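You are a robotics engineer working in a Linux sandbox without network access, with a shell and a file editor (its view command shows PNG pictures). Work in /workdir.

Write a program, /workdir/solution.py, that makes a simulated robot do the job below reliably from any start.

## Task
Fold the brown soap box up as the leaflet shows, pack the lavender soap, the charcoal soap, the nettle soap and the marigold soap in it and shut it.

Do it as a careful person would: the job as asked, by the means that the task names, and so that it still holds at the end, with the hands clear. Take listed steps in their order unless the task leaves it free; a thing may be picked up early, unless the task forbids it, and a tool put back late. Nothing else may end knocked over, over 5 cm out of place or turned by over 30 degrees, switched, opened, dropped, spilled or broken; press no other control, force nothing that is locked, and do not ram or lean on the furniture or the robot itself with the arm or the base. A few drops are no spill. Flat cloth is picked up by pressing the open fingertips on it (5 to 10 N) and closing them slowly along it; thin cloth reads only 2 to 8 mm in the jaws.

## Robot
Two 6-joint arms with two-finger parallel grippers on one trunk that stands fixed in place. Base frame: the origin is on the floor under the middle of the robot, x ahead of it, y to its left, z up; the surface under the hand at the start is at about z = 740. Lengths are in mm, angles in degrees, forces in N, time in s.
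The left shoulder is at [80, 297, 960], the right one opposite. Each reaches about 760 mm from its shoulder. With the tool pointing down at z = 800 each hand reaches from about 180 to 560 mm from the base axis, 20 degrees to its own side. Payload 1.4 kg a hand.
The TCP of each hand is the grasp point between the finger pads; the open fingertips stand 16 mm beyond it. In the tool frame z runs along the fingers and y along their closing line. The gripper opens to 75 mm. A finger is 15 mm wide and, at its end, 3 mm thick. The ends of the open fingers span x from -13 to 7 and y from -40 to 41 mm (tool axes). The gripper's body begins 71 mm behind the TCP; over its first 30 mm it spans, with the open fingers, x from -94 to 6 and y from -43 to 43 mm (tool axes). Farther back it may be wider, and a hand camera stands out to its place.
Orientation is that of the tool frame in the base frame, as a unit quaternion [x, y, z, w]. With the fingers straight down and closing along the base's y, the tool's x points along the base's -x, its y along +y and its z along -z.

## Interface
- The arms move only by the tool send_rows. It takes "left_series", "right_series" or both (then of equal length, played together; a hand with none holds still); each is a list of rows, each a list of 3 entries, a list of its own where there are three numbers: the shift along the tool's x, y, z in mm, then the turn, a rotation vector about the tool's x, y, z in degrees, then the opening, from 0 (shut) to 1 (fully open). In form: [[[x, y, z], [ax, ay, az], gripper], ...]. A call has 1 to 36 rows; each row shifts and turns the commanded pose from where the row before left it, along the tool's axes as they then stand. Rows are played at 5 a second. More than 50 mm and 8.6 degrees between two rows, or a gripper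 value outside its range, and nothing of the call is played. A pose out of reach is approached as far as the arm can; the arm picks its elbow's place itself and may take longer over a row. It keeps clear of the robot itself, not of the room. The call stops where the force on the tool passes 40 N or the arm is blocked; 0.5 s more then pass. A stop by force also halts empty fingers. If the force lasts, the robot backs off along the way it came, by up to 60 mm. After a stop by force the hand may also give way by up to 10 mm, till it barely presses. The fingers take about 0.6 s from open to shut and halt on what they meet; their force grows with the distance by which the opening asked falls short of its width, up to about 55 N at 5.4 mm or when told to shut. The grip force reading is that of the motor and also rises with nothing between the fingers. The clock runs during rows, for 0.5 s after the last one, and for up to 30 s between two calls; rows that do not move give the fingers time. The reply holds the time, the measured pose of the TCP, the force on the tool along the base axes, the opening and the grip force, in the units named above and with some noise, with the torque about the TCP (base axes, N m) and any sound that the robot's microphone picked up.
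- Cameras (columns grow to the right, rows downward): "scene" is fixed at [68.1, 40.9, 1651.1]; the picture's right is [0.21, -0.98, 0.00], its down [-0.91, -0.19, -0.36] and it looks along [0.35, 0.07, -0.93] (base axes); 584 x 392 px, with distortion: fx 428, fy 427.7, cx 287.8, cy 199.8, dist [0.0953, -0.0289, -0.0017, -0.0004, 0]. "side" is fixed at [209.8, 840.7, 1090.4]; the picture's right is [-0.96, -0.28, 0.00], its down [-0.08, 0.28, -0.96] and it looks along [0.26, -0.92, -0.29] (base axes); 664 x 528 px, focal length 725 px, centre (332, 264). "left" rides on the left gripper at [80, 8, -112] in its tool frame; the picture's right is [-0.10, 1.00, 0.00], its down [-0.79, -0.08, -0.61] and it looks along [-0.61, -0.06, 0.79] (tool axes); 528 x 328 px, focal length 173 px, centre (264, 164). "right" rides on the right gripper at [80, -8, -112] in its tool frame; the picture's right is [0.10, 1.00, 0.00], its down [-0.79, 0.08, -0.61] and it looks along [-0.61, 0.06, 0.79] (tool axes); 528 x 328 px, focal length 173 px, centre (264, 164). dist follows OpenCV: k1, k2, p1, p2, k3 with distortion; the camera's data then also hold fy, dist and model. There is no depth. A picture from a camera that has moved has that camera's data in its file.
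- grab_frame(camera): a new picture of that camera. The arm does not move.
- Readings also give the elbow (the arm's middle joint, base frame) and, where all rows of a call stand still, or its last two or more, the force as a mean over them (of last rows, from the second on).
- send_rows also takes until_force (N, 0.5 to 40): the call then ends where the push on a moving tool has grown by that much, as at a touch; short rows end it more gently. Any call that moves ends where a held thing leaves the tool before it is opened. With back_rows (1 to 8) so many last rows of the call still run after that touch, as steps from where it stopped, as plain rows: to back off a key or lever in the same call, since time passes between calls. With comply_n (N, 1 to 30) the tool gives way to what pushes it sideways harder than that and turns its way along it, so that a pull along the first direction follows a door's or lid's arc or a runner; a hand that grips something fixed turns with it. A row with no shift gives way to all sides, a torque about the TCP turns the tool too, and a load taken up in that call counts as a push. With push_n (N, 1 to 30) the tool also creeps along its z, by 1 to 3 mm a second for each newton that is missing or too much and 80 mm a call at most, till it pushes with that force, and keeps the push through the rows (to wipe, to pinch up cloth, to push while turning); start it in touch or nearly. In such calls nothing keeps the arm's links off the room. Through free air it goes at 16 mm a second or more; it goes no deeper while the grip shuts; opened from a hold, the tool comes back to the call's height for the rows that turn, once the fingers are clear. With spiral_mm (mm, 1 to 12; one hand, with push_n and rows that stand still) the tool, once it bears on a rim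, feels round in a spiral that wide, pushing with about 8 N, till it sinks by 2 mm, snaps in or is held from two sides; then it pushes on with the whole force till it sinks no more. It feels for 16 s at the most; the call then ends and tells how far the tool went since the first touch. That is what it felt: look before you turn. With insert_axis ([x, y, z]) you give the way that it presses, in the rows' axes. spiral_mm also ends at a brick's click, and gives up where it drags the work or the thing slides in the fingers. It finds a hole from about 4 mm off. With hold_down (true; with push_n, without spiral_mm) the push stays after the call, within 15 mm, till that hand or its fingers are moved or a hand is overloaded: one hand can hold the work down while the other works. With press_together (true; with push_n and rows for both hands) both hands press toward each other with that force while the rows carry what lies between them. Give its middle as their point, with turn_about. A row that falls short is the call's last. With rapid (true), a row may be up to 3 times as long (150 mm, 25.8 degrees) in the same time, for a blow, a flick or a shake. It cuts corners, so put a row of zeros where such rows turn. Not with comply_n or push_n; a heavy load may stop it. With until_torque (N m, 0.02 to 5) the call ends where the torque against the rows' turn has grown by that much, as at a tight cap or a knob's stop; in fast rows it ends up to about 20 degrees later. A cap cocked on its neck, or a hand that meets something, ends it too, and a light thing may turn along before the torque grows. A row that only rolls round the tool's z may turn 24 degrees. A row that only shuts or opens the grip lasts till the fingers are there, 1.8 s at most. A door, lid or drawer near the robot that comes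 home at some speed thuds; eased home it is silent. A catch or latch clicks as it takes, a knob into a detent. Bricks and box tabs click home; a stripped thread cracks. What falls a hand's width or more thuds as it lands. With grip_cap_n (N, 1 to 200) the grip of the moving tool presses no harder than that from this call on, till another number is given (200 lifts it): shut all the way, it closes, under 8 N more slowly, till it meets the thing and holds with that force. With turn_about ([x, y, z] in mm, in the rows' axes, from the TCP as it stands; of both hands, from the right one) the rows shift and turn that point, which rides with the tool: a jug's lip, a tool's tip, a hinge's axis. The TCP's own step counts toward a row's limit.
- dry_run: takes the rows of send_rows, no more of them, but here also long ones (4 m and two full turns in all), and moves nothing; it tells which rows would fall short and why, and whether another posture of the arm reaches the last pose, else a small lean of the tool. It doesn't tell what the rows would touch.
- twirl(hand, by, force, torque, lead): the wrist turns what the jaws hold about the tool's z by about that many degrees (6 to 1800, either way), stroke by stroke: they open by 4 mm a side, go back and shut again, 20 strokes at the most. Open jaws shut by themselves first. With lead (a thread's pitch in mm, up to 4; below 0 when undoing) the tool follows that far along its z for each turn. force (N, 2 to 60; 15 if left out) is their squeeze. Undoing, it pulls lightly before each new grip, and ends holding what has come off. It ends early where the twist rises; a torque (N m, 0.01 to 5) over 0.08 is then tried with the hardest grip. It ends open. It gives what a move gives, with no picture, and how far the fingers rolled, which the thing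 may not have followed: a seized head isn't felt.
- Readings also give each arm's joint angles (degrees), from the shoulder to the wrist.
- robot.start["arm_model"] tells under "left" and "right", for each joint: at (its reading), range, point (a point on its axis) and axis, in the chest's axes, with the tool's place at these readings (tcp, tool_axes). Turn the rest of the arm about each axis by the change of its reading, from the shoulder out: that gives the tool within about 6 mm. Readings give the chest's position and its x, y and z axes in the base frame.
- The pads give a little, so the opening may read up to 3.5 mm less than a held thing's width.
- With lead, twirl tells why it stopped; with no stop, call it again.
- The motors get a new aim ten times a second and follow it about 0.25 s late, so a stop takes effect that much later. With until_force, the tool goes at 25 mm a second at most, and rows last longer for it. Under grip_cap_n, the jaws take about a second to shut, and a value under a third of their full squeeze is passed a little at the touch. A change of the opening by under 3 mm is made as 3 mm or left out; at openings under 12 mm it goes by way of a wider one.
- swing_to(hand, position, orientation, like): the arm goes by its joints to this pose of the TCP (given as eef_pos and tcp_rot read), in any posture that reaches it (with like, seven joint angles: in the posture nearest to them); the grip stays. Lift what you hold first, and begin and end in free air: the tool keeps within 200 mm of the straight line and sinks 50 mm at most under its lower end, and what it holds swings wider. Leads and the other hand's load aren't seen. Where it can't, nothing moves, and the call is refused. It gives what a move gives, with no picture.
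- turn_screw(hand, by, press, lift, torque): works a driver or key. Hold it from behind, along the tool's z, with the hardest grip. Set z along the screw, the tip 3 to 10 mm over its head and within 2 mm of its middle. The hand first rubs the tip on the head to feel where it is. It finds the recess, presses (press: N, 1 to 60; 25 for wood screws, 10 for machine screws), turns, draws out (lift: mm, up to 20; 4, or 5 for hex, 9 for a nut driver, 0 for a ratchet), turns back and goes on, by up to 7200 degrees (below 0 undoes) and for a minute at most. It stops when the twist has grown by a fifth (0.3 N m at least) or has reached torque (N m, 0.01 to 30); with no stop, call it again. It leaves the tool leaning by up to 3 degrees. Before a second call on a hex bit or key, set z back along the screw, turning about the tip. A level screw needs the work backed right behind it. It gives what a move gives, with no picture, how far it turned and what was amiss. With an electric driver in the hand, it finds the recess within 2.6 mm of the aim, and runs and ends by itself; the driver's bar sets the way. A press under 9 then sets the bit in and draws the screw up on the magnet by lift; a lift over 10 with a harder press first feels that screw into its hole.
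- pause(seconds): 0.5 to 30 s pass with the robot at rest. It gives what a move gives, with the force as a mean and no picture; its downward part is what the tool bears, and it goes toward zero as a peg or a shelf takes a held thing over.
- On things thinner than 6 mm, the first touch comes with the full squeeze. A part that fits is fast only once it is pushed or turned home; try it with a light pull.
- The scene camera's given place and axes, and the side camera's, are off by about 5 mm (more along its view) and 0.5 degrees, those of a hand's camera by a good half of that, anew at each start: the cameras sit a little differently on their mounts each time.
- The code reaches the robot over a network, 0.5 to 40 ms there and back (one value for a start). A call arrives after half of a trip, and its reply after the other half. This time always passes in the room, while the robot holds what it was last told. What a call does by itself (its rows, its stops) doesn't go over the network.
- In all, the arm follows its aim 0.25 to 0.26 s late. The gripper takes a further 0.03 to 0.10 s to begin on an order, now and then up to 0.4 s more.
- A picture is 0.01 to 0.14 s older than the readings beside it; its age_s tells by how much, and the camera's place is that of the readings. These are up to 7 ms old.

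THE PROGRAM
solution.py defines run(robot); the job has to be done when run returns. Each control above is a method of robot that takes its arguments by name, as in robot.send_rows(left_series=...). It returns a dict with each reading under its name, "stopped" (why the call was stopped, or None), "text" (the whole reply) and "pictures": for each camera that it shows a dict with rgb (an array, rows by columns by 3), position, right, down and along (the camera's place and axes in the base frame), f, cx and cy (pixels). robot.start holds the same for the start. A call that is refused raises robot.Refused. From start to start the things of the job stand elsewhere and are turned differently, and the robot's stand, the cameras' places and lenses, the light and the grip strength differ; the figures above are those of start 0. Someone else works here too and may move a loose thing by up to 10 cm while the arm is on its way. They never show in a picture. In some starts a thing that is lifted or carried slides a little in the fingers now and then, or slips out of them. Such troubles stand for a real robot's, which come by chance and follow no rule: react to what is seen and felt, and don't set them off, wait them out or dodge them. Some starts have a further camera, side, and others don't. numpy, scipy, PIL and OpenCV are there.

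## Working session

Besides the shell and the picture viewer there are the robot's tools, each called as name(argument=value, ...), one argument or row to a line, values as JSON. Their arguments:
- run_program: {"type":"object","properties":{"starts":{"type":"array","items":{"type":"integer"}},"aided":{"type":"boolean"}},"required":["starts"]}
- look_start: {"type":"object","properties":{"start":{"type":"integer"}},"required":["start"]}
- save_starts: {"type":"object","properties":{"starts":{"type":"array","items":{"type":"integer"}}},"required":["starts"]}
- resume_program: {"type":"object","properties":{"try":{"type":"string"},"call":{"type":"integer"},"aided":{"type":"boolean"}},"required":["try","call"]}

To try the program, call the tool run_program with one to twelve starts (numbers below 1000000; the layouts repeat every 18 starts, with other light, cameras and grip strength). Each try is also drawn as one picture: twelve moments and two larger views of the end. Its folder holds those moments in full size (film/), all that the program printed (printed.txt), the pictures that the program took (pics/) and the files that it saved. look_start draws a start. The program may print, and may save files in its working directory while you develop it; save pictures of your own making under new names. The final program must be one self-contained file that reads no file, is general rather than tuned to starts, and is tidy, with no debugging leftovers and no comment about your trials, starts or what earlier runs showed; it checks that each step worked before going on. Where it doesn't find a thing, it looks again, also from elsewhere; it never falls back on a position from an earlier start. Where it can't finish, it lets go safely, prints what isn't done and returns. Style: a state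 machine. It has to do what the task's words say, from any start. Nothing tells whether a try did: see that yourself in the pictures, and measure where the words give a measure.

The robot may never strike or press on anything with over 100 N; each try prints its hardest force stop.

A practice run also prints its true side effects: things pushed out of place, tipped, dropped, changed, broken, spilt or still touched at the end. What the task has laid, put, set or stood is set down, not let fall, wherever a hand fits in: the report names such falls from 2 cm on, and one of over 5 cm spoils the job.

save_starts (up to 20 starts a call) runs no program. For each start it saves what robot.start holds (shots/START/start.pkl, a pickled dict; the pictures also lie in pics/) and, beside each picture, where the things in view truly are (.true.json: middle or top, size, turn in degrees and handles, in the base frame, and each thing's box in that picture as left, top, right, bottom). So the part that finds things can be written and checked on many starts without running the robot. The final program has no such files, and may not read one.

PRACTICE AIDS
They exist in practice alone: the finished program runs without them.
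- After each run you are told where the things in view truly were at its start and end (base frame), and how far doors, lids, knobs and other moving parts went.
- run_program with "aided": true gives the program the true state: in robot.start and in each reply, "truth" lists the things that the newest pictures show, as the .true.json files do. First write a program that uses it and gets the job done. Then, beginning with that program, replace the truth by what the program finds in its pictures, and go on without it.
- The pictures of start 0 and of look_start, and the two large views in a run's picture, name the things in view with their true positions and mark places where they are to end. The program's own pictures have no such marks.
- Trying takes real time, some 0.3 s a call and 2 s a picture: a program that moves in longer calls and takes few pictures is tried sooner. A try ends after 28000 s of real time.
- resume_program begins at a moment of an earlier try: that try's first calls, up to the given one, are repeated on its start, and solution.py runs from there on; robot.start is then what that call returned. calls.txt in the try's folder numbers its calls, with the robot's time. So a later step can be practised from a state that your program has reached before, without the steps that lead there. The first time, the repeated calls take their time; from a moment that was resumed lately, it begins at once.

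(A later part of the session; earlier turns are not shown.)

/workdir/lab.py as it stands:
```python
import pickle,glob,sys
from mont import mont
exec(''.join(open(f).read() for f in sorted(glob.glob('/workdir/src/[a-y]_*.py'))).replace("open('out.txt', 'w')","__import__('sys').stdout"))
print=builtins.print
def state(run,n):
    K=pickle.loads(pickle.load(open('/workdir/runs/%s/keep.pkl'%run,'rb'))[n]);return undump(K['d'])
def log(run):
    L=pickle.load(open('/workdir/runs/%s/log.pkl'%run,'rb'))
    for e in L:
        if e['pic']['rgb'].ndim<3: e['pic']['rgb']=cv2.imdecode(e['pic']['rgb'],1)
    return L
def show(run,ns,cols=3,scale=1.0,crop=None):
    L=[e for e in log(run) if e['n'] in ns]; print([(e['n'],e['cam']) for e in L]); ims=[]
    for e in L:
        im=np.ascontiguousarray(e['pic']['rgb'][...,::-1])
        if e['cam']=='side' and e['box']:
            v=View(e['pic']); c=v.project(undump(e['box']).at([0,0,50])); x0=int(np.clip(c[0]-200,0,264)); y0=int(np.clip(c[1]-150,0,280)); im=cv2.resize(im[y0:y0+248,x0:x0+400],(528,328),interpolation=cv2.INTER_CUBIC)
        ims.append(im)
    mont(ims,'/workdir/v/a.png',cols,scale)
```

```bash
cd /workdir; cat src/b_arm.py src/e_rig.py
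```

```text
# ---------------------------------------------------------------- arms

OPENING = 75.0
TIP = 16.0
ELBOW_BEND = 50.0  # with a straighter elbow the force readings are poor
MOST_LEAD = 86.0  # a command that leads the tool by more counts as blocked
SHELF = 148.0  # x of the robot's own front
HAND_HULL = np.array([(0, 41, 16), (0, -41, 16), (6, 62, -60), (6, -62, -60), (-94, 43, -71), (-94, -43, -71),
                      (100, 0, -112)], float)


class Aim:
    """A waypoint: where a point of the tool is to be, how the tool is turned, and what it exerts there."""

    def __init__(self, place, R, gap=None, point=(0, 0, TIP), force=(0, 0, 0)):
        self.place, self.R, self.gap = np.array(place, float), R, gap
        self.point, self.force = np.array(point, float), np.array(force, float)
        self.trim = np.zeros(6)

    @property
    def tcp(self):
        return self.place - self.R @ self.point

    def toward(self, other, t):
        here = self.tcp + self.R @ other.point
        aim = Aim(here + (other.place - here) * t, self.R @ rot(unrot(self.R.T @ other.R) * t), other.gap,
                  other.point, self.force + (other.force - self.force) * t)
        return aim.trimmed(self.trim + (other.trim - self.trim) * t)

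    def trimmed(self, trim):
        """The same waypoint with the joints' commands offset."""
        aim = Aim(self.place, self.R, self.gap, self.point, self.force)
        aim.trim = trim
        return aim

    def shifted(self, by, gap=None, force=(0, 0, 0)):
        return Aim(self.place + by, self.R, gap, self.point, force)


class Arm:
    """One arm. Poses are true ones: the errors of the readings are taken out."""

    def __init__(self, name, reply):
        self.name = name
        self.side = 1 if name == "left" else -1
        self.joint_error = np.zeros(6)
        self.base_error = np.zeros(3)
        self.read(reply)
        self.gap = OPENING
        self.sent = self.motor_pose
        self.trail = []  # the commanded poses of the last call
        self.aim = Aim(*self.pose, point=(0, 0, 0))
        picture = reply["pictures"][name]
        p, R = self.motor_pose
        self.eye = R.T @ (np.array(picture["position"]) - p), R.T @ camera_axes(picture)
        self.eye_shift = np.zeros(3)
        self.eye_turn = np.zeros(3)

    def read(self, reply):
        self.motor_pose = (np.array(reply[self.name + "_eef_pos"], float),
                           Rotation.from_quat(reply[self.name + "_tcp_rot"]).as_matrix())
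        self.width = reply[self.name + "_width"]
        self.force = np.array(reply[self.name + "_force"], float)

    def true(self, motor_pose):
        p, R = forward(self.side, inverse(self.side, *motor_pose) + self.joint_error)
        return p + self.base_error, R

    def joints(self, p, R):
        return inverse(self.side, p - self.base_error, R) - self.joint_error

    @property
    def pose(self):
        return self.true(self.motor_pose)

    def target(self, aim):
        """Joint angles for a waypoint; far from the shoulder the tool leans, as little as will do."""
        out = aim.place - shoulder(self.side)
        axis = np.cross(out, UP) / np.hypot(out[0], out[1])

        def leaning(lean):
            R = rot(axis * lean) @ aim.R
            q = self.joints(aim.place - R @ aim.point, R)
            return q, q[3] < JOINT_HIGH[3] - 7 and q[2] > ELBOW_BEND

        low = next((lean for lean in range(0, 70, 4) if leaning(lean)[1]), 70) - 4
        if low < 0:
            return leaning(0)[0]
        for step in (2, 1, 0.5, 0.25, 0.125):
            low += step * (not leaning(low + step)[1])
        return leaning(low + 0.125)[0]

    def command(self, aim):
        q = self.target(aim)
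        if not aim.force.any():
            return q + aim.trim
        ahead = lead(self.side, q, aim.point, aim.force)
        far = np.linalg.norm(forward(self.side, q + ahead)[0] - forward(self.side, q)[0])
        return q + ahead * min(1.0, MOST_LEAD / far) + aim.trim

    def point(self, on_tool):
        p, R = self.pose
        return p + R @ on_tool

    def corrected(self, limit):
        """The trim that takes up what the arm lags behind its aim, worth a push of limit N at the most."""
        aim = self.aim
        trim = aim.trim + self.target(aim) - inverse(self.side, *self.motor_pose)
        return trim * min(1.0, limit / (np.abs(trim / vec(0.4, 0.4, 0.3, 1.3, 1.0, 0.5)).max() + 1e-9))

    def miss(self):
        return np.linalg.norm(self.point(self.aim.point) - self.aim.place)

    def clear(self, q):
        """Whether the hand keeps off the robot's own front with these joint angles."""
        p, R = forward(self.side, q)
        hull = p + HAND_HULL @ R.T
        return ((hull[:, 0] > SHELF + 27) | (hull[:, 2] > 852)).all()

    def stride(self, joints, step, turn):
        """The number of rows that a run of joint angles needs."""
        poses = [forward(self.side, q) for q in joints]
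        load = max(max(np.linalg.norm(b[0] - a[0]) / step, np.linalg.norm(unrot(a[1].T @ b[1])) / turn)
                   for a, b in zip(poses, poses[1:]))
        return max(1, int(np.ceil(load * (len(poses) - 1))))

    def rows(self, way, step=40.0, turn=8.0):
        """Rows along straight lines through the waypoints."""
        rows, gap = [], self.gap
        for aim in way:
            gap = gap if aim.gap is None else aim.gap
            count = self.stride([self.command(self.aim.toward(aim, t)) for t in np.linspace(0, 1, 5)], step, turn)
            rows += [(self.command(self.aim.toward(aim, t)), gap) for t in np.arange(1, count + 1) / count]
            self.aim = aim
        return rows

    def swing_rows(self, way):
        """Rows through the waypoints that move the joints evenly, for free air."""
        rows, q, gap = [], inverse(self.side, *self.sent), self.gap
        for aim in way:
            gap = gap if aim.gap is None else aim.gap
            end = np.clip(self.command(aim), JOINT_LOW + 1, JOINT_HIGH - 1)
            count = self.stride(np.linspace(q, end, 7), 45, 8)
            rows += [(joints, gap) for joints in np.linspace(q, end, count + 1)[1:]]
            q, self.aim = end, aim
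        return rows

    def series(self, rows):
        """The rows as send_rows takes them; the arm notes them as sent."""
        series, self.trail = [], []
        for q, self.gap in rows:
            p, R = forward(self.side, np.clip(q, JOINT_LOW + 0.5, JOINT_HIGH - 0.5))
            p0, R0 = self.sent
            shift, spin = R0.T @ (p - p0), unrot(R0.T @ R)
            shift *= min(1.0, 49.5 / (np.linalg.norm(shift) + 1e-9))
            spin *= min(1.0, 8.5 / (np.linalg.norm(spin) + 1e-9))
            series.append([shift.tolist(), spin.tolist(), float(np.clip(self.gap / OPENING, 0, 1))])
            self.sent = p0 + R0 @ shift, R0 @ rot(spin)
            self.trail.append(self.sent)
        return series

    def camera(self, picture):
        """True place and axes of the hand camera for one of its pictures."""
        R = camera_axes(picture) @ self.eye[1].T
        p, R = self.true((np.array(picture["position"]) - R @ self.eye[0], R))
        return p + R @ (self.eye[0] + self.eye_shift), R @ rot(self.eye_turn) @ self.eye[1]



# ---------------------------------------------------------------- the robot

class Rig:
    """Both arms, the cameras and what is known about the table."""

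    def __init__(self, robot):
        self.robot = robot
        self.left, self.right = self.arms = [Arm(name, robot.start) for name in ("left", "right")]
        self.reply = robot.start
        self.clicks = 0
        self.laden = None  # the arm that holds a soap
        self.box = None
        self.unsure = {}  # the folds that have been worked on since the last look, with their ranges
        self.scene = None  # where the fixed camera truly is
        self.table = None  # a map of where nothing but the blank and the soaps lies
        self.edge = None  # x of the table's near edge
        self.room = None  # the range of x that the flat blank may take up
        self.lane = None  # y of the line that the box is worked on
        self.soaps = {}

    def other(self, arm):
        return self.right if arm is self.left else self.left

    def nearer(self, y):
        return self.left if y > 0 else self.right

    def take(self, reply):
        self.reply = reply
        self.clicks += sum(line.count("click") for line in reply["text"].split("\n") if line.startswith("heard"))
        for arm in self.arms:
            arm.read(reply)

    def send(self, series, options):
        """One call. Card that springs out of the fingers is no trouble: then it gives the row that it stopped in."""
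        self.take(self.robot.send_rows(**{arm.name + "_series": rows for arm, rows in series.items()}, **options))
        stopped, short = self.reply["stopped"], re.search(r"out of reach.*?row (\d+)", self.reply["text"])
        for arm in self.arms:
            if stopped:
                arm.sent = arm.motor_pose
            elif short and arm in series:
                arm.sent = arm.trail[min(int(short[1]), len(arm.trail)) - 1]
        if stopped and "left the tool" in stopped and not self.laden:
            return int(re.search(r"\d+", stopped)[0])
        if stopped or short:
            raise Trouble(stopped or "a pose is out of reach")
        return 0

    def allows(self, arm, *way):
        """Whether the robot finds that the arm can swing through the waypoints from where it is."""
        ghost = copy.copy(arm)
        series = ghost.series(ghost.swing_rows(way)[:36])
        return "every row is in reach" in self.robot.dry_run(**{arm.name + "_series": series})["text"]

    def play(self, plans, again=3, **options):
        """Plays rows for one arm or both; it is trouble if they do not all run."""
        count = max(len(rows) for rows in plans.values())
        plans = {arm: rows + rows[-1:] * (count - len(rows)) for arm, rows in plans.items()}
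        for first in range(0, count, 36):
            row = self.send({arm: arm.series(rows[first:first + 36]) for arm, rows in plans.items()}, options)
            if row and not again:
                raise Trouble("the card keeps slipping")
            if row:
                left = {arm: plans[arm][first + row - 1:] if arm in plans else arm.rows([arm.aim]) for arm in self.arms}
                return self.play({arm: rows[:1] * 2 + rows for arm, rows in left.items()}, again - 1, **options)

    def move(self, arm, *way, step=20.0, turn=8.0, **options):
        self.play({arm: arm.rows(way, step, turn)}, **options)

    def together(self, way, step=20.0):
        """Moves both arms through the waypoints that way(arm) gives."""
        self.play({arm: arm.rows(way(arm), step) for arm in self.arms})

    def trace(self, ways, limit, step=15.0):
        """Goes through waypoints one call each, leaning on the soft joints by up to limit N."""
        for aims in zip(*ways.values()):
            self.play({arm: arm.rows([aim.trimmed(arm.corrected(limit))], step) for arm, aim in zip(ways, aims)})

    def settle(self, *arms, within=2.0):
        """Takes up what the arms fall short of their aims in free air."""
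        for _ in range(3):
            ways = {arm: [arm.aim] for arm in arms if arm.miss() > within}
            if ways:
                self.trace(ways, 4.0)

    def grip(self, gap, *arms, **options):
        """Opens or shuts the fingers and waits for them."""
        for arm in arms:
            arm.gap = gap
        if self.send(dict.fromkeys(arms, [[[0, 0, 0], [0, 0, 0], gap / OPENING]] * 2), options):
            self.play({arm: arm.rows([arm.aim]) * 3 for arm in self.arms})

    def pinch(self, *arms, **options):
        """Shuts the fingers on card."""
        self.grip(0, *arms, **options)
        if not all(0.7 < arm.width < 14 for arm in arms):
            raise Trouble("no card between the fingers")

    def swing(self, ways):
        self.play({arm: arm.swing_rows(way) for arm, way in ways.items()})

    def rest(self, seconds=0.5):
        self.take(self.robot.pause(seconds=seconds))

    def lift(self, *arms, height=130.0):
        """Eases off, rises straight up over the walls, and goes on up away from the other hand."""
        def way(arm):
            z = arm.aim.place[2] - TABLE
            rises = (0, 0), (0, 10), (0, max(20, 58 - z)), (35 * arm.side, max(30, height - z))
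            return [arm.aim.shifted(vec(0, aside, rise)) for aside, rise in rises]

        self.play({arm: arm.rows(way(arm), 25) for arm in arms})

    def aside(self, arm):
        return Aim((290, 330 * arm.side, 915), orient(0, 10), OPENING)

    def park(self, *arms):
        self.swing({arm: [self.aside(arm)] for arm in arms or self.arms})

    def nudge(self, steps, gaps, **options):
        """Shifts hands in the base frame from wherever their commands are, whatever comes of it."""
        series = {arm.name + "_series": [[(arm.motor_pose[1].T @ step).tolist(), [0, 0, 0], gaps[arm] / OPENING]
                                         for step in steps[arm]] for arm in steps}
        self.take(self.robot.send_rows(**series, **options))

    def relax(self):
        """Takes the commands back to where the hands are, so that they lean on nothing."""
        rows = {arm: arm.swing_rows([Aim(*arm.pose, point=(0, 0, 0))]) for arm in self.arms}
        try:
            self.play(rows, again=0)
        except Trouble:
            self.rest()

    def let_go(self):
        """From wherever the hands are: opens them, gets them up and brings their commands back in step."""
        def height(arm):
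            return arm.point(vec(0, 0, TIP))[2] - TABLE

        self.relax()
        arm, self.laden = self.laden, None
        if arm and arm.width > 20:
            self.nudge({arm: [-5 * UP] * int(np.clip(height(arm) / 5 - 1, 1, 30))}, {arm: 0}, until_force=7)
        gaps = {arm: min(OPENING, arm.width + 14 * (arm.width > 0.7)) for arm in self.arms}
        self.nudge(dict.fromkeys(self.arms, [0 * UP] * 2), gaps, grip_cap_n=200)
        for attempt in range(10):
            low = sorted((arm for arm in self.arms if height(arm) < 120), key=height, reverse=True)
            if not low:
                break
            movers = low[attempt // 3 % len(low):][:1] if attempt % 3 == 0 or attempt == 1 else self.arms
            gaps.update({arm: OPENING for arm in movers if attempt and gaps[arm] > 1})
            self.nudge({arm: [vec(0, arm.side * (2 if height(arm) < 48 else 12), 14 * (height(arm) < 170))] * 4
                        for arm in movers}, gaps)
        else:
            raise Trouble("a hand does not come free")
        for arm in sorted(self.arms, key=lambda arm: -arm.side * arm.pose[0][1]):
            aim = self.aside(arm)
            p, R = forward(arm.side, arm.command(aim))
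            self.take(self.robot.swing_to(hand=arm.name, position=p.tolist(),
                                          orientation=Rotation.from_matrix(R).as_quat().tolist()))
            if self.reply["stopped"]:
                raise Trouble(self.reply["stopped"])
            arm.sent, arm.aim, arm.gap = (p, R), aim, gaps[arm]

    def picture(self, name):
        return self.robot.grab_frame(camera=name)["pictures"][name]

    def look(self, arm):
        picture = self.picture(arm.name)
        return View(picture, arm.camera(picture))

    def overview(self):
        return View(self.picture("scene"), self.scene)

    def on_box(self, place, heading=0.0, pitch=0.0, roll=0.0, gap=None, point=(0, 0, TIP), force=(0, 0, 0)):
        """A waypoint given in the box frame."""
        box = self.box
        return Aim(box.at(place), orient(box.heading + heading, pitch, roll), gap, point, yaw(box.heading) @ force)

    def on_panel(self, name, folds, place, R, gap=None, force=(0, 0, 0)):
        """A waypoint given on a panel as it lies in the flat blank, with the box folded so."""
        turn, shift = self.box.frames(folds)[name]
        return Aim(turn @ place + shift, turn @ R, gap, force=yaw(self.box.heading) @ force)

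    def fingertip(self, arm):
        """Where the middle between the fingertips is in the box frame."""
        return self.box.local(arm.point(vec(0, 0, TIP)))

    def lookout(self, arm):
        box = self.box
        place = np.clip(box.x, 320, 430), np.clip(box.y, -90, 90) + 125 * arm.side, TABLE + 140
        return Aim(place, orient(-85 * arm.side, 28), OPENING)

    def inspect(self):
        """Looks at the box from both sides and learns its place and folds anew."""
        for _ in range(2):
            before = self.box.pose
            self.swing({arm: [self.lookout(arm)] for arm in self.arms})
            self.rest()
            views = [self.look(arm) for arm in self.arms]
            self.park()
            track(self.box, views + [self.overview()], self.unsure)
            if np.linalg.norm(self.box.pose - before) < 60:
                break
        self.unsure = {}
```

```bash
cd /workdir; cat src/d_box.py src/d_track.py
```

```text
# ---------------------------------------------------------------- the box
# Box frame: the origin is on the table under the middle of the base, u points to the lid, v to its left.

CARD = 2.6
SIDE_V, END_U, EAR_U, WALL = 91.4, 74.1, 70.8, 39.3
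TOP_U, INNER_U, LID_U, FLAP_U, WING_V = -113.4, -120.3, 113.4, 251.0, 86.3

# The left half of the flat blank's outline, from the inner wall to the tuck flap.
HALF_BLANK = [(-157.5, 0), (-157.5, 32), (-160.5, 33), (-160.5, 67), (-157.5, 68), (-157.5, 85.9), (-121.4, 88.7),
              (-121.4, 118.7), (-101.5, 128.7), (-71, 128.7), (-71, 130.7), (71, 130.7), (71, 128.7),
              (97.5, 128.7), (117.3, 118.7), (117.3, 86.3), (119.2, 86.3), (126.2, 100.3), (139.3, 110.4),
              (154.4, 118), (233.5, 118), (245.3, 87.1), (251, 86.3), (251, 82.6), (282.8, 70.4), (282.8, 0)]


def mirrored(half):
    return np.array(half + [(u, -v) for u, v in half[::-1] if v], float)


BLANK = mirrored(HALF_BLANK)


def rim(polygon, spacing=3.0):
    """Points along a clockwise outline, with its direction and outward normal there."""
    points, along = [], []
    for a, b in zip(polygon, np.roll(polygon, -1, 0)):
        length = np.linalg.norm(b - a)
        for t in np.arange(3, length - 2.99, spacing):
            points.append(a + (b - a) * t / length)
            along.append((b - a) / length)
    points, along = (np.pad(x, ((0, 0), (0, 1))) for x in (points, along))
    return points, along, np.cross(UP, along)


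def panels():
    """Name: parent, flat outline, a point of the crease, and the axis that the panel folds about."""
    table = {
        "base": (None, [(-END_U, 0), (-END_U, 90), (END_U, 90), (END_U, 0)], 0, 0),
        "front": ("base", [(TOP_U, 0), (TOP_U, 88.7), (-END_U, 88.7), (-END_U, 0)], -END_U, 1),
        "top": ("front", [(INNER_U, 0), (INNER_U, 88.7), (TOP_U, 88.7), (TOP_U, 0)], TOP_U, 1),
        "inner": ("top", HALF_BLANK[:6] + [(INNER_U, 88.7), (INNER_U, 0)], INNER_U, 1),
        "back": ("base", [(END_U, 0), (END_U, 88.7), (LID_U, 88.7), (LID_U, 0)], END_U, -1),
        "lid": ("back", [(LID_U, 0), (LID_U, WING_V), (FLAP_U, WING_V), (FLAP_U, 0)], LID_U, -1),
        "flap": ("lid", [(FLAP_U, 0)] + HALF_BLANK[-3:], FLAP_U, -1)}
    table = {name: (parent, mirrored(half), vec(u, 0, CARD / 2), vec(0, sign, 0))
             for name, (parent, half, u, sign) in table.items()}
    for side, hand in ((1, "left"), (-1, "right")):
        for name, parent, outline, u, v, axis in (
                ("side", "base", [(-71, SIDE_V), (-71, 130.7), (71, 130.7), (71, SIDE_V)], 0, SIDE_V, (side, 0, 0)),
                ("front ear", hand + " side", [(-121.4, 94)] + HALF_BLANK[7:10] + [(-71, 94)], -EAR_U, 0, (0, 1, 0)),
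                ("back ear", hand + " side", [(71, 94)] + HALF_BLANK[12:15] + [(117.3, 94)], EAR_U, 0, (0, -1, 0)),
                ("wing", "lid", HALF_BLANK[16:22], 0, WING_V, (side, 0, 0))):
            outline = np.array(outline[::side], float) * [1, side]
            table[hand + " " + name] = parent, outline, vec(u, v * side, CARD / 2), vec(*axis)
    return table


PANELS = panels()


class Box:
    """Where the box lies and how far each panel is folded."""

    def __init__(self, x, y, heading):
        self.x, self.y, self.heading = x, y, heading
        self.folds = dict.fromkeys(PANELS, 0.0)
        self.fixed = {"base"}  # the panels that cannot turn any more

    @property
    def pose(self):
        return vec(self.x, self.y, self.heading)

    def outline(self):
        """The corners of the flat blank in the base frame."""
        return self.at(np.pad(BLANK, ((0, 0), (0, 1))))

    def at(self, points):
        return np.asarray(points, float) @ yaw(self.heading).T + [self.x, self.y, TABLE]

    def patch(self, u0, u1, v):
        """The corners of a rectangle of table along the box's middle line."""
        return self.at([(u0, -v, 0), (u0, v, 0), (u1, v, 0), (u1, -v, 0)])

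    def local(self, points):
        return (np.asarray(points, float) - [self.x, self.y, TABLE]) @ yaw(self.heading)

    def frames(self, folds=None):
        """For each panel the turn and shift that take its flat points to the base frame."""
        folds = {**self.folds, **(folds or {})}
        frames = {None: (yaw(self.heading), vec(self.x, self.y, TABLE))}
        for name, (parent, _, point, axis) in PANELS.items():
            (R, t), turn = frames[parent], rot(axis * folds[name])
            frames[name] = R @ turn, R @ (point - turn @ point) + t
        return frames


def lid_rise(box):
    """The angle at which the middle of the lid stands over the back crease."""
    turn, shift = box.frames()["lid"]
    u, _, z = box.local(turn @ vec(182, 0, CARD / 2) + shift)
    return bearing(u - END_U, z - CARD / 2)


def find_blank(views):
    """The flat blank's rough place, by laying its shape over the table seen from above."""
    cell = 4.0
    xs, ys = np.arange(-150, 1100, cell), np.arange(-750, 750, cell)
    card = np.clip(sum(view.plan(view.cardness(), xs, ys, TABLE + CARD) for view in views), -1, 1)
    best = None
    for heading in np.arange(-180, 180, 2.0):
        corners = (BLANK @ yaw(heading)[:2, :2].T / cell + 80)[:, ::-1]
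        shape = cv2.fillPoly(np.zeros((161, 161), np.uint8), [np.int32(corners * 16)], 1, shift=4)
        border = cv2.dilate(shape, np.ones((9, 9), np.uint8)) - shape
        pattern = shape / shape.sum() - 0.6 * border / border.sum()
        score = cv2.matchTemplate(card, pattern.astype(np.float32), cv2.TM_CCORR) / 1.6
        i, j = np.unravel_index(score.argmax(), score.shape)
        if best is None or score[i, j] > best[0]:
            best = score[i, j], Box(xs[i + 80], ys[j + 80], heading)
    return best


def place_camera(view, box, rough):
    """Moves the view's camera so that the flat blank's outline fits; tells whether it did."""
    points, along, outward = rim(BLANK)
    clear = ~((abs(points[:, 1]) < 98) & (abs(abs(points[:, 0]) - 119) < 4))
    turn = yaw(box.heading)
    points, along, outward = box.at(points[clear]), along[clear] @ turn.T, outward[clear] @ turn.T
    if rough:
        card = cv2.GaussianBlur(view.cardness().astype(np.float32), (0, 0), 2)
        probes = [view.local(points[::3] + outward[::3] * d) for d in (-12, 12)]

        def fit(spin):
            inside, outside = (view.pixels(probe @ rot(spin)) for probe in probes)
            return ((sample(card, inside) - sample(card, outside)) * view.shows(inside) * view.shows(outside)).sum()

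        grid = np.arange(-10, 10.1, 2)
        view.axes = view.axes @ rot(max(((a, b, c) for a in grid for b in grid for c in (-6, -3, 0, 3, 6)), key=fit))
    for reach in (16, 12, 8, 5, 3, 2, 2):
        edge = points + np.outer(((view.position - points) * outward).sum(1) < 0, UP * CARD)
        pixels, normal = normals(view, edge, along, outward)
        steps = np.arange(-reach - 3, reach + 3.1, 0.5)
        line = pixels[:, None] + normal[:, None] * steps[:, None]
        warm, grey = sample(view.warm, line), sample(view.grey, line)
        plausible = (warm[:, :-12] > 0.3) & (warm[:, :-12] < 1) & (warm[:, 12:] < 0.25) & (grey[:, 12:] > 0.45)
        offset, strength = peak((warm[:, 4:-8] - warm[:, 8:-4]) * plausible, steps[6:-6])
        good = (strength > 0.12) & view.shows(pixels) & (view.local(edge)[:, 2] > 20)
        if good.sum() < 80:
            return False
        found, local = (pixels + normal * offset[:, None])[good], view.local(edge[good])

        def misses(x):
            return ((view.pixels((local - x[:3]) @ rot(x[3:] / 4)) - found) * normal[good]).sum(1)

        result = least_squares(lambda x: np.r_[misses(x), x * 0.03], np.zeros(6), loss="cauchy",
                               f_scale=max(0.5, reach / 4), max_nfev=8)
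        view.position, view.axes = view.position + view.axes @ result.x[:3], view.axes @ rot(result.x[3:] / 4)
    return (abs(misses(result.x)) < 0.5).sum() > max(130, 0.75 * good.sum())


def calibrate(arms, box, sightings):
    """Fits both arms' errors and the blank's place to the sightings (arm, picture, camera on the box)."""
    eye_shifts = [arm.eye_shift for arm in arms]
    start = vec(box.x, box.y, box.heading)
    spread = np.r_[np.tile([0.5, 0.6, 0.7, 5, 4, 4, 20, 20, 20, 0.7, 0.7, 0.7, 0.35, 0.35, 0.35], 2), 10, 10, 2]

    def misses(x):
        box.x, box.y, box.heading = start + x[30:]
        out = [x / spread]
        for arm, eye_shift, own in zip(arms, eye_shifts, x[:30].reshape(2, 15)):
            arm.joint_error, arm.base_error = own[:6].copy(), own[6:9].copy()
            arm.eye_shift, arm.eye_turn = eye_shift + own[9:12], own[12:].copy()
            usual = vec(380, 100 * arm.side, 820), orient(0)
            out.append((arm.true(usual)[0] - usual[0]) / 6)
        for arm, picture, (position, axes) in sightings:
            p, R = arm.camera(picture)
            out += [(p - box.at(position)) / 0.7, unrot(R @ (yaw(box.heading) @ axes).T) / 0.17]
        return np.concatenate(out)

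    rest = misses(least_squares(misses, np.zeros(33), x_scale=spread, loss="soft_l1", max_nfev=25).x)
    return np.sqrt(np.mean(rest[39:] ** 2))



# ---------------------------------------------------------------- following the box in pictures

def panel_map():
    """Which panel each square millimetre of the flat blank belongs to."""
    labels = np.full((500, 300), -1, np.int8)
    for index, (_, outline, _, _) in enumerate(PANELS.values()):
        cv2.fillPoly(labels, [np.int32((outline + MAP_ORIGIN - 0.5)[:, ::-1] * 16)], index, shift=4)
    return labels


def panel_rims():
    """Points on the panels' rims: their panel, place, direction and outward normal, and whether card is cut there."""
    parts = []
    for index, (_, outline, _, _) in enumerate(PANELS.values()):
        points, along, outward = rim(outline, RIM_SPACING)
        beyond = np.int32(points + 1.8 * outward)[:, :2] + MAP_ORIGIN
        cut = PANEL_MAP[beyond[:, 0], beyond[:, 1]] < 0
        parts.append((np.full(len(points), index), points + UP * CARD / 2, along, outward, cut))
    return [np.concatenate(column) for column in zip(*parts)]


MAP_ORIGIN, RIM_SPACING = np.array([190, 150]), 7.0
PANEL_MAP = panel_map()
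RIM_PANEL, RIM_POINT, RIM_ALONG, RIM_OUTWARD, RIM_CUT = panel_rims()
CORNER_PANEL = np.concatenate([np.full(len(panel[1]), index) for index, panel in enumerate(PANELS.values())])
CORNER_POINT = np.pad(np.concatenate([panel[1] for panel in PANELS.values()]), ((0, 0), (0, 1))) + UP * CARD / 2


def placed(box):
    """The panels' turns and shifts, and their corners in the base frame."""
    frames = box.frames()
    turns, shifts = (np.array([frames[name][part] for name in PANELS]) for part in (0, 1))
    return turns, shifts, np.einsum("nij,nj->ni", turns[CORNER_PANEL], CORNER_POINT) + shifts[CORNER_PANEL]


class Evidence:
    """What a view has to say on where card is and where its edges run."""

    def __init__(self, view):
        self.view = view
        dark = (view.grey < 0.45) & (view.warm < 0.25)
        dark[:view.height // 3] = False
        fingers = cv2.dilate(cv2.medianBlur(np.uint8(dark), 5), np.ones((7, 7), np.uint8)) > 0
        card = np.clip(np.minimum(view.warm - 0.27, 1.1 - view.warm) / 0.12, -1, 1)
        card = np.minimum(card, np.clip((0.22 - abs(view.green)) / 0.05, -1, 1))
        self.card = np.float32(card * ~fingers * np.clip(view.grey / 0.2 - 0.3, 0, 1))

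        def slopes(image):
            return [cv2.Sobel(np.float32(image), cv2.CV_32F, *order) / 8 for order in ((1, 0), (0, 1))]

        wx, wy = slopes(cv2.GaussianBlur(np.clip(view.warm, 0, 0.6), (0, 0), 0.9))
        gx, gy = slopes(np.log(view.grey + 0.1))
        grain = [cv2.GaussianBlur(part, (0, 0), 1.1) for part in (gx * gx - gy * gy, 2 * gx * gy)]
        self.maps = np.dstack([wx, wy, *grain]) * np.float32(~fingers)[..., None]

    def shape(self, corners):
        """The pixels that the panels with these corners cover."""
        pixels = np.int32(np.clip(self.view.project(corners), -2000, 2000) * 16)
        mask = np.zeros(self.card.shape, np.uint8)
        for polygon in np.split(pixels, np.flatnonzero(np.diff(CORNER_PANEL)) + 1):
            cv2.fillPoly(mask, [polygon], 1, shift=4)
        return mask

    def cover(self, corners):
        """How much more card than other things lies under the panels."""
        mask = self.shape(corners)
        return cv2.mean(self.card, mask)[0] * cv2.countNonZero(mask)

    def share(self, box):
        """The part of the box's shape that shows card."""
        return cv2.mean(np.uint8(self.card > 0.2), self.shape(placed(box)[2]))[0]

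    def search(self, box):
        """For each of several headings, the place on the whole table that suits the box's shape best."""
        xs, ys = np.arange(-120, 1000, 6.0), np.arange(-720, 720, 6.0)
        card = self.view.plan(self.card, xs, ys, TABLE + 15)
        corners = box.local(placed(box)[2])
        for heading in box.heading + np.arange(-90, 91, 15):
            outline = cv2.convexHull(np.int32((corners @ yaw(heading).T)[:, 1::-1] / 6 + 50))
            shape = cv2.fillPoly(np.zeros((101, 101), np.float32), [outline], 1)
            score = cv2.matchTemplate(card, 2 * shape - cv2.dilate(shape, np.ones((7, 7))), cv2.TM_CCORR)
            i, j = np.unravel_index(score.argmax(), score.shape)
            yield xs[i + 50], ys[j + 50], heading

    def edges(self, turns, shifts, points, along, outward, across):
        """The length of the panels' visible rims that lies on edges of the picture."""
        view = self.view
        eye = np.einsum("pji,pj->pi", turns, view.position - shifts)[:, None]
        rays = (points + outward - view.position) @ turns
        share = (CARD / 2 - eye[..., 2]) / (rays[..., 2] + 1e-9)
        cells = np.int32(np.clip(eye[..., :2] + share[..., None] * rays[..., :2] + MAP_ORIGIN, 0, (499, 299)))
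        hit = PANEL_MAP[cells[..., 0], cells[..., 1]] == np.arange(len(turns))[:, None]
        seen = ~(hit & (share > 0) & (share < 1 - 3.5 / np.linalg.norm(points - view.position, axis=1))).any(0)
        middle, ahead, beyond, face = view.project(points[seen] + np.array([0 * along, along, outward, across])[:, seen])
        length = np.linalg.norm(ahead - middle, axis=1) + 1e-9
        normal = (ahead - middle)[:, ::-1] * [-1, 1] / length[:, None]
        normal *= np.sign(((beyond - middle) * normal).sum(1))[:, None]
        brink = middle + normal * abs(((face - middle) * normal).sum(1))[:, None] * CARD / 2

        def at(image, pixels):
            return cv2.remap(image, np.float32(pixels[None]), None, cv2.INTER_LINEAR)[0]

        (x, y), grain = normal.T, at(self.maps, middle)[:, 2:]
        outline = np.clip(-(at(self.maps, brink)[:, :2] * normal).sum(1) / 0.13, 0, 1.3)
        line = np.sqrt(np.clip(grain[:, 0] * (x * x - y * y) + grain[:, 1] * 2 * x * y, 0, None))
        line = np.tanh(line / 0.08) * np.clip(at(self.card, middle - 3 * normal) + 0.5, 0, 1)
        strength = np.maximum(outline, 0.7 * line) - np.where(RIM_CUT[seen], 0.2, 0.12)
        return (strength * np.minimum(length, 1.2) * view.shows(middle)).sum() * RIM_SPACING


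def likeness(box, evidence):
    """How well a box fits the pictures."""
    turns, shifts, corners = placed(box)
    turn = turns[RIM_PANEL]
    points, along, outward = (np.einsum("nij,nj->ni", turn, x) for x in (RIM_POINT, RIM_ALONG, RIM_OUTWARD))
    points += shifts[RIM_PANEL]
    return sum(0.15 * part.cover(corners) + part.edges(turns, shifts, points, along, outward, turn[..., 2])
               for part in evidence)


def flap_in_wall(box):
    """Whether the tuck flap would have to pass through the finished front wall."""
    turn, shift = box.frames()["flap"]
    u, _, z = box.local([turn @ vec(FLAP_U + d, 0, CARD / 2) + shift for d in range(0, 33, 4)]).T
    return ((abs(u + 71) < 3) & (z < 36)).any()


def track(box, views, unsure):
    """Fits the box's place and folds to the views; unsure gives the ranges of the folds that may have changed much."""
    names = ["x", "y", "heading"] + [name for name in PANELS if name not in box.fixed]
    expected = np.r_[box.pose, [box.folds[name] for name in names[3:]]]
    doubt = np.array([40, 40, 15] + [25 if name in unsure else 5 for name in names[3:]])
    evidence, scores = [Evidence(view) for view in views], {}

    def put(state):
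        box.x, box.y, box.heading = state[:3]
        box.folds.update(zip(names[3:], state[3:]))

    def score(state):
        key = state.round(2).tobytes()
        if key not in scores:
            put(state)
            scores[key] = likeness(box, evidence) - 6 * np.log1p(((state - expected) / doubt) ** 2).sum()
            scores[key] -= 300 * ("front" in box.fixed and flap_in_wall(box))
        return scores[key] if 150 < state[0] < 700 and abs(state[1]) < 400 else -np.inf

    def unit(**amounts):
        return np.array([amounts.get(name, 0.0) for name in names])

    def climb(state, moves, steps):
        for step in steps:
            for move in moves:
                for sign in (1, -1):
                    while score(state + sign * step * move) > score(state):
                        state = state + sign * step * move
        return state

    def sweep(state, step, *group):
        places = [names.index(name) for name in group if name in unsure]
        ranges = [np.arange(*unsure[names[i]], step / (2 if names[i] in ("back", "lid") else 1)) for i in places]
        grid = np.array(np.meshgrid(*ranges)).reshape(len(places), -1).T
        trials = np.tile(state, (len(grid) + 1, 1))
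        trials[1:, places] = grid
        return max(trials, key=score)

    def refold(state, pairs):
        for pair in pairs:
            if set(pair) <= set(unsure):
                state = climb(sweep(state, 9, *pair), [unit(**{name: 1}) for name in pair], (3,))
        for name in names:
            if name in unsure:
                state = sweep(state, 4, name)
        return state

    slides = [unit(x=1), unit(y=1), unit(heading=0.4), unit(y=1, heading=-0.4), unit(y=1, heading=0.4)]
    bends = [unit(**{name: 2}) for name in names[3:]] + [unit(**{a: 2, b: -2}) for a, b in CHAINS] + [
        unit(**{a: 2, b: -3}) for a, b in CHAINS]
    state = max(climb(refold(expected, ()), slides, (4, 2)), climb(expected, slides, (32, 16, 8, 4, 2)), key=score)
    put(state)
    if np.linalg.norm(state[:3] - expected[:3]) > 25 or evidence[-1].share(box) < 0.45:
        starts = [np.r_[pose, expected[3:]] for pose in evidence[-1].search(box)]
        state = max([state] + [climb(start, slides, (16, 8, 4, 2)) for start in starts], key=score)
    state = climb(refold(np.r_[state[:3], expected[3:]], CHAINS), slides, (4, 2))
    state = refold(state, CHAINS)
    for step in (2, 1, 0.5):
        state = climb(climb(state, slides, (2 * step, step)), bends, (max(step, 1),))
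    put(state)
    if evidence[-1].share(box) < 0.3:
        put(expected)
        raise Trouble("the box is not to be seen")


CHAINS = [("front", "top"), ("top", "inner"), ("back", "lid"), ("lid", "flap")]
```

```bash
cd /workdir; ls runs | tail -20; cat show.py vb.sh outs.sh; cat runs/093_start54/verb.txt | head -80; cat src/a_geom.py | sed -n 1,120p
```

```text
087_start47
087_start49
087_start52
088_start44
089_start52
090_start30
091_start0
092_start54
092_start55
092_start56
092_start57
092_start60
092_start61
092_start62
092_start63
092_start65
092_start66
092_start67
092_start70
093_start54
from lab import *
a=sys.argv; show(a[1],[int(x) for x in a[4:]],int(a[2]),float(a[3]))
#!/bin/bash
# vb.sh RUN from to : verbose log between two calls
awk -v a=$2 -v b=$3 '{ n=0; if ($1=="l"||$1=="r"||$1=="!") n=$2; else if ($1==">") n=$3; if (n) cur=n; if (cur>=a && cur<=b) print }' runs/$1/verb.txt | sed "s/\.0\b//g; s/  */ /g; s/ rot [-0-9]*,[-0-9]*,[-0-9]*/${R:+&}/; s/ \[\]//" | cut -c1-${W:-200}
#!/bin/bash
# outs.sh NNN [starts]: print out.txt of a batch
for D in $(ls -d runs/$1_start${2:-*}/ | sort -V); do echo "#### $D"; cat $D/out.txt 2>/dev/null| sed "s/\.0\b//g; s/  */ /g; s/(the readings are from after the stop)//" | cut -c1-${W:-220} | awk '{ if ($1=="T"||$1=="B"||$1=="left"||$1=="right") printf " %s",$0; else printf "\n%s",$0 } END {print ""}' | sed "s/  */ /g"; tail -4 $D/printed.txt | cut -c1-300; done
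resume ('092_start54', 638) 0.62
 > lower_lid 638
  l 639 140,144,129  tip 137,146,128 rot 0,0,0 F 0,1,0 w0.0 
  r 640 135,-143,129  tip 134,-145,131 rot 0,0,0 F -9,-2,-2 w0.0 [BW=40 LBE=90 LLW=63 LS=89 L=21 LF=47 RBE=92 RFE=90 RLW=62 RS=90 box=362,61,741/3/0]
  l 641 134,106,111  tip 134,107,113 rot 0,0,0 F 1,1,1 w0.0 
  r 642 133,-106,111  tip 131,-106,114 rot 0,0,0 F -5,-2,0 w0.0 []
  l 643 134,106,111  tip 134,106,110 rot 0,0,0 F -9,1,0 w0.0 
  r 644 133,-106,111  tip 133,-105,112 rot 0,0,0 F -3,-1,0 w0.0 [LFE=90]
  l 645 123,96,116 0,-2,0 tip 123,95,113 rot 0,0,0 F 7,0,-1 w0.0 
  r 646 123,-96,116 0,2,0 tip 126,-94,113 rot 1,0,0 F 7,0,-1 w0.0 [BW=43 LLW=75 L=22 RLW=76 box=362,62,741/4/0]
  l 647 115,90,119 0,-4,0 tip 112,88,118 rot 0,1,-1 F 8,2,0 w0.0 
  r 648 115,-90,119 0,4,0 tip 115,-88,117 rot 0,0,0 F 3,-3,-1 w0.0 [BW=48 LLW=91 RLW=90]
  l 649 82,85,125 0,-6,0 tip 83,85,124 rot 0,0,0 F 1,5,-1 w0.0 
  r 650 82,-85,125 0,6,0 tip 85,-87,125 rot -1,-1,-1 F 4,-4,0 w0.0 [BW=60 LLW=96 L=24 RLW=93 box=362,62,741/3/0]
  l 651 40,85,116 0,-6,0 tip 39,85,117 rot 0,0,0 F 3,6,1 w0.0 
  r 652 40,-85,116 0,6,0 tip 40,-86,120 rot 0,0,0 F 4,-6,2 w0.0 [BW=70 LLW=100 L=39 RLW=96 box=361,62,741/3/0]
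  l 653 5,85,93 -1,-6,0 tip 3,84,93 rot 0,0,0 F 7,4,-2 w0.0 
  r 654 5,-85,93 -1,6,0 tip 0,-82,91 rot 0,1,1 F 6,-4,2 w0.0 [LLW=104 L=52 RLW=106 box=362,62,741/3/0]
  l 655 -14,85,69 -1,-6,-1 tip -10,81,75 rot -1,-1,0 F 1,3,1 w0.0 
  r 656 -14,-85,69 -1,6,-1 tip -13,-78,75 rot 1,0,1 F 2,-3,2 w0.0 [LLW=105 L=49 RLW=105 box=362,63,741/3/0]
  l 657 -17,86,55 0,-6,-1 tip -16,81,58 rot -1,-1,-1 F 0,2,3 w0.0 
  r 658 -17,-86,55 0,6,-1 tip -18,-80,59 rot 1,0,1 F 0,-2,2 w0.0 [LLW=103 L=58 RLW=101 WT=84 box=363,63,741/3/0]
  l 659 -17,116,56  tip -16,116,54 rot 0,0,0 F 1,-1,-1 w0.0 
  r 660 -17,-116,56  tip -17,-115,54 rot 0,0,0 F 3,3,-3 w0.0 [FW=89 IW=94 RLW=65]
  l 661 -15,151,130  tip -16,151,127 rot 0,1,0 F -3,-3,-4 w0.0 
  r 662 -19,-151,130  tip -22,-151,127 rot 0,0,0 F -1,1,-3 w0.0 [LLW=65]
   T 365,63,4 F=89 T=84 I=94 B=38 L=24 FL=47 LS=89 LFE=90 LBE=90 LW=65 RS=90 RFE=90 RBE=92 RW=65  
GAVE UP lowering_lid
import copy
import re

import cv2
import numpy as np
from scipy.ndimage import map_coordinates
from scipy.optimize import least_squares
from scipy.spatial.transform import Rotation

TABLE = 740.0
UP = np.array([0.0, 0.0, 1.0])


class Trouble(Exception):
    """A step did not work."""


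# ---------------------------------------------------------------- geometry

def vec(*values):
    return np.array(values, float)


def sin(degrees):
    return np.sin(np.radians(degrees))


def cos(degrees):
    return np.cos(np.radians(degrees))


def bearing(x, y):
    return np.degrees(np.arctan2(y, x))


def wrap(degrees, period=360.0):
    return (degrees + period / 2) % period - period / 2


def rot(degrees):
    """The matrix of a rotation vector."""
    return cv2.Rodrigues(np.radians(np.array(degrees, float)))[0]


def unrot(matrix):
    return Rotation.from_matrix(matrix).as_rotvec(degrees=True)


def yaw(degrees):
    return rot([0, 0, degrees])


def orient(heading, pitch=0.0, roll=0.0):
    """Tool pointing down, its slanted side (-x) toward the heading.

    The fingertips lead along the heading by pitch, and to its left by roll.
    """
    return yaw(heading) @ rot([0, -pitch, 0]) @ rot([roll, 0, 0]) @ np.diag([-1.0, 1.0, -1.0])


UPPER_ARM, FOREARM, WRIST = 264.0, vec(-60, 0, 245), 74.0
HAND = vec(44, 0, 166.3)
JOINT_LOW = vec(-148, -88, 20, -88, 2, -118)
JOINT_HIGH = vec(173, 118, 175, 88, 178, 118)
JOINT_STIFFNESS = vec(78, 78, 78, 11, 11, 11)  # N m per radian


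def shoulder(side):
    """side is 1 for the left arm and -1 for the right one."""
    return vec(60, 300 * side, 960)


def chain(side, q):
    """The joints' places and axes, and the tool's rotation."""
    R = yaw(-side * q[0])
    places, axes = [shoulder(side), shoulder(side) + R @ [20, 0, 0]], [-side * UP]
    for angle, link in zip(q[1:4], (UP * UPPER_ARM, FOREARM, UP * WRIST)):
        axes.append(R[:, 1])
        R = R @ rot([0, angle, 0])
        places.append(places[-1] + R @ link)
    axes.append(-side * R[:, 0])
    R = R @ rot([side * (90 - q[4]), 0, 0]) @ yaw(-side * q[5])
    return np.array(places + places[-1:]), np.array(axes + [-side * R[:, 2]]), R


def forward(side, q):
    """Joint angles to the pose of the TCP."""
    places, _, R = chain(side, q)
    return places[-1] + R @ HAND, R


def lead(side, q, point, force):
    """How far the soft joints' command must lead for a point of the tool to exert a force."""
    places, axes, R = chain(side, q)
    levers = (places[-1] + R @ (HAND + point) - places) / 1000
    return np.degrees((np.cross(levers, force) * axes).sum(1) / JOINT_STIFFNESS)


def inverse(side, p, R):
    """Joint angles for a pose of the TCP; the elbow is straight where it is too far."""
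    w = p - R @ HAND - shoulder(side)
    swing = bearing(w[0], w[1])
    Q = yaw(-swing) @ R
    z = Q[:, 2]
    dip = bearing(z[0], -z[2])
    out, up = np.hypot(w[0], w[1]) - 20 - WRIST * cos(dip), w[2] + WRIST * sin(dip)
    a, b = UPPER_ARM, np.linalg.norm(FOREARM)
    c = np.clip(np.hypot(out, up), 30, a + b - 1e-6)
    q2 = 90 - bearing(out, up) - np.degrees(np.arccos((a * a + c * c - b * b) / (2 * a * c)))
    q3 = 180 - np.degrees(np.arccos((a * a + b * b - c * c) / (2 * a * b))) + bearing(FOREARM[2], -FOREARM[0])
    x = vec(-sin(dip), 0, -cos(dip))
    spin = bearing(Q[:, 0] @ x, Q[:, 0] @ np.cross(z, x))
    lean = np.degrees(np.arcsin(np.clip(z[1], -1, 1)))
    return vec(-side * swing, q2, q3, dip + 90 - q2 - q3, 90 + side * lean, -side * spin)


def slack(q):
    """Degrees left to the nearest joint stop."""
    return min((q - JOINT_LOW).min(), (JOINT_HIGH - q).min())
```

```bash
cd /workdir; for s in 57 63 65 70 55; do echo "== $s"; grep -n -A40 "> lower_lid" runs/092_start$s/out.txt | cut -c1-200 | head -50; done
```

```text
== 57
67: > lower_lid 706
68-   T 358,5,-9 B=84 L=63 LW=88 RW=88  
69- > shift_box 724 362
70-  l 729 0,91,30  tip -1,91,26 rot 0,0,0 F 1,1,0 w0.0 
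71-  r 729 -23,-343,175  tip -22,-342,176 rot 0,0,0 F 1,-1,0 w75.1 
72-## TROUBLE 732 lowering_lid no card between the fingers
73-   T 358,-31,-6   
74- > tuck_flap 744
75-   T 352,-33,-6 B=90 L=92 FL=88  ERR LW-17
76-END 775 t 1134.2 real 1710.03 clicks 2
== 63
71: > lower_lid 665
72-   T 361,8,-1 B=86 L=73 LW=88 RW=88  
73- > tuck_flap 683
74-   T 376,4,-1 T=92 I=87 FL=61  
75- > tuck_flap 708
76-   T 368,5,-1 B=88 L=95 FL=92  
77-END 734 t 1124.5 real 1681.75 clicks 2
== 65
69: > lower_lid 723
70-   T 361,-46,3 B=44 L=32 FL=48 LBE=95  
71: > lower_lid 741
72-   T 361,-46,3   
73: > lower_lid 759
74-   T 362,-45,3 B=85 L=78 LW=88 RW=87  
75- > tuck_flap 777
76-   T 385,-39,5 FL=62  
77- > tuck_flap 802
78-   T 378,-40,4 B=90 L=93 FL=87  
79-END 827 t 1253.0 real 1862.78 clicks 2
== 70
72: > lower_lid 662
73-   T 361,1,1 B=85 L=78 LW=87 RW=87  
74- > tuck_flap 680
75-   T 376,3,2 FL=62  
76- > lift_lid 705
77-   T 376,3,2 L=72  
78- > tuck_flap 717
79-   T 365,1,2 B=88 L=94 FL=85  
80-END 744 t 1151.8 real 1684.06 clicks 2
== 55
61: > lower_lid 632
62-   T 364,2,4   
63: > lower_lid 652
64-   T 364,1,4   
65: > lower_lid 670
66-   T 365,-0,5 B=86 L=79 LW=87 RW=88  
67- > lift_lid 690
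68-   T 365,-0,5 B=74 L=37 LW=61 RW=64  ERR L+70 FL+19 LW+29 RW+30
69-END 702 t 1136.3 real 1784.05 clicks 2
```

```bash
cd /workdir; python3 show.py 093_start54 3 1.0 644 648 650 652 654 656 658 660 662; ls runs/093_start54/pics | head -40
```

```text
[(644, 'scene'), (648, 'scene'), (650, 'scene'), (652, 'scene'), (654, 'scene'), (656, 'scene'), (658, 'scene'), (660, 'scene'), (662, 'scene')]
696_scene.json
696_scene.png
698_scene.json
698_scene.png
700_scene.json
700_scene.png
702_scene.json
702_scene.png
704_scene.json
704_scene.png
706_scene.json
706_scene.png
708_scene.json
708_scene.png
710_scene.json
710_scene.png
712_scene.json
712_scene.png
714_scene.json
714_scene.png
716_scene.json
716_scene.png
718_scene.json
718_scene.png
720_scene.json
720_scene.png
723_left.json
723_left.png
724_right.json
724_right.png
726_scene.json
726_scene.png
```

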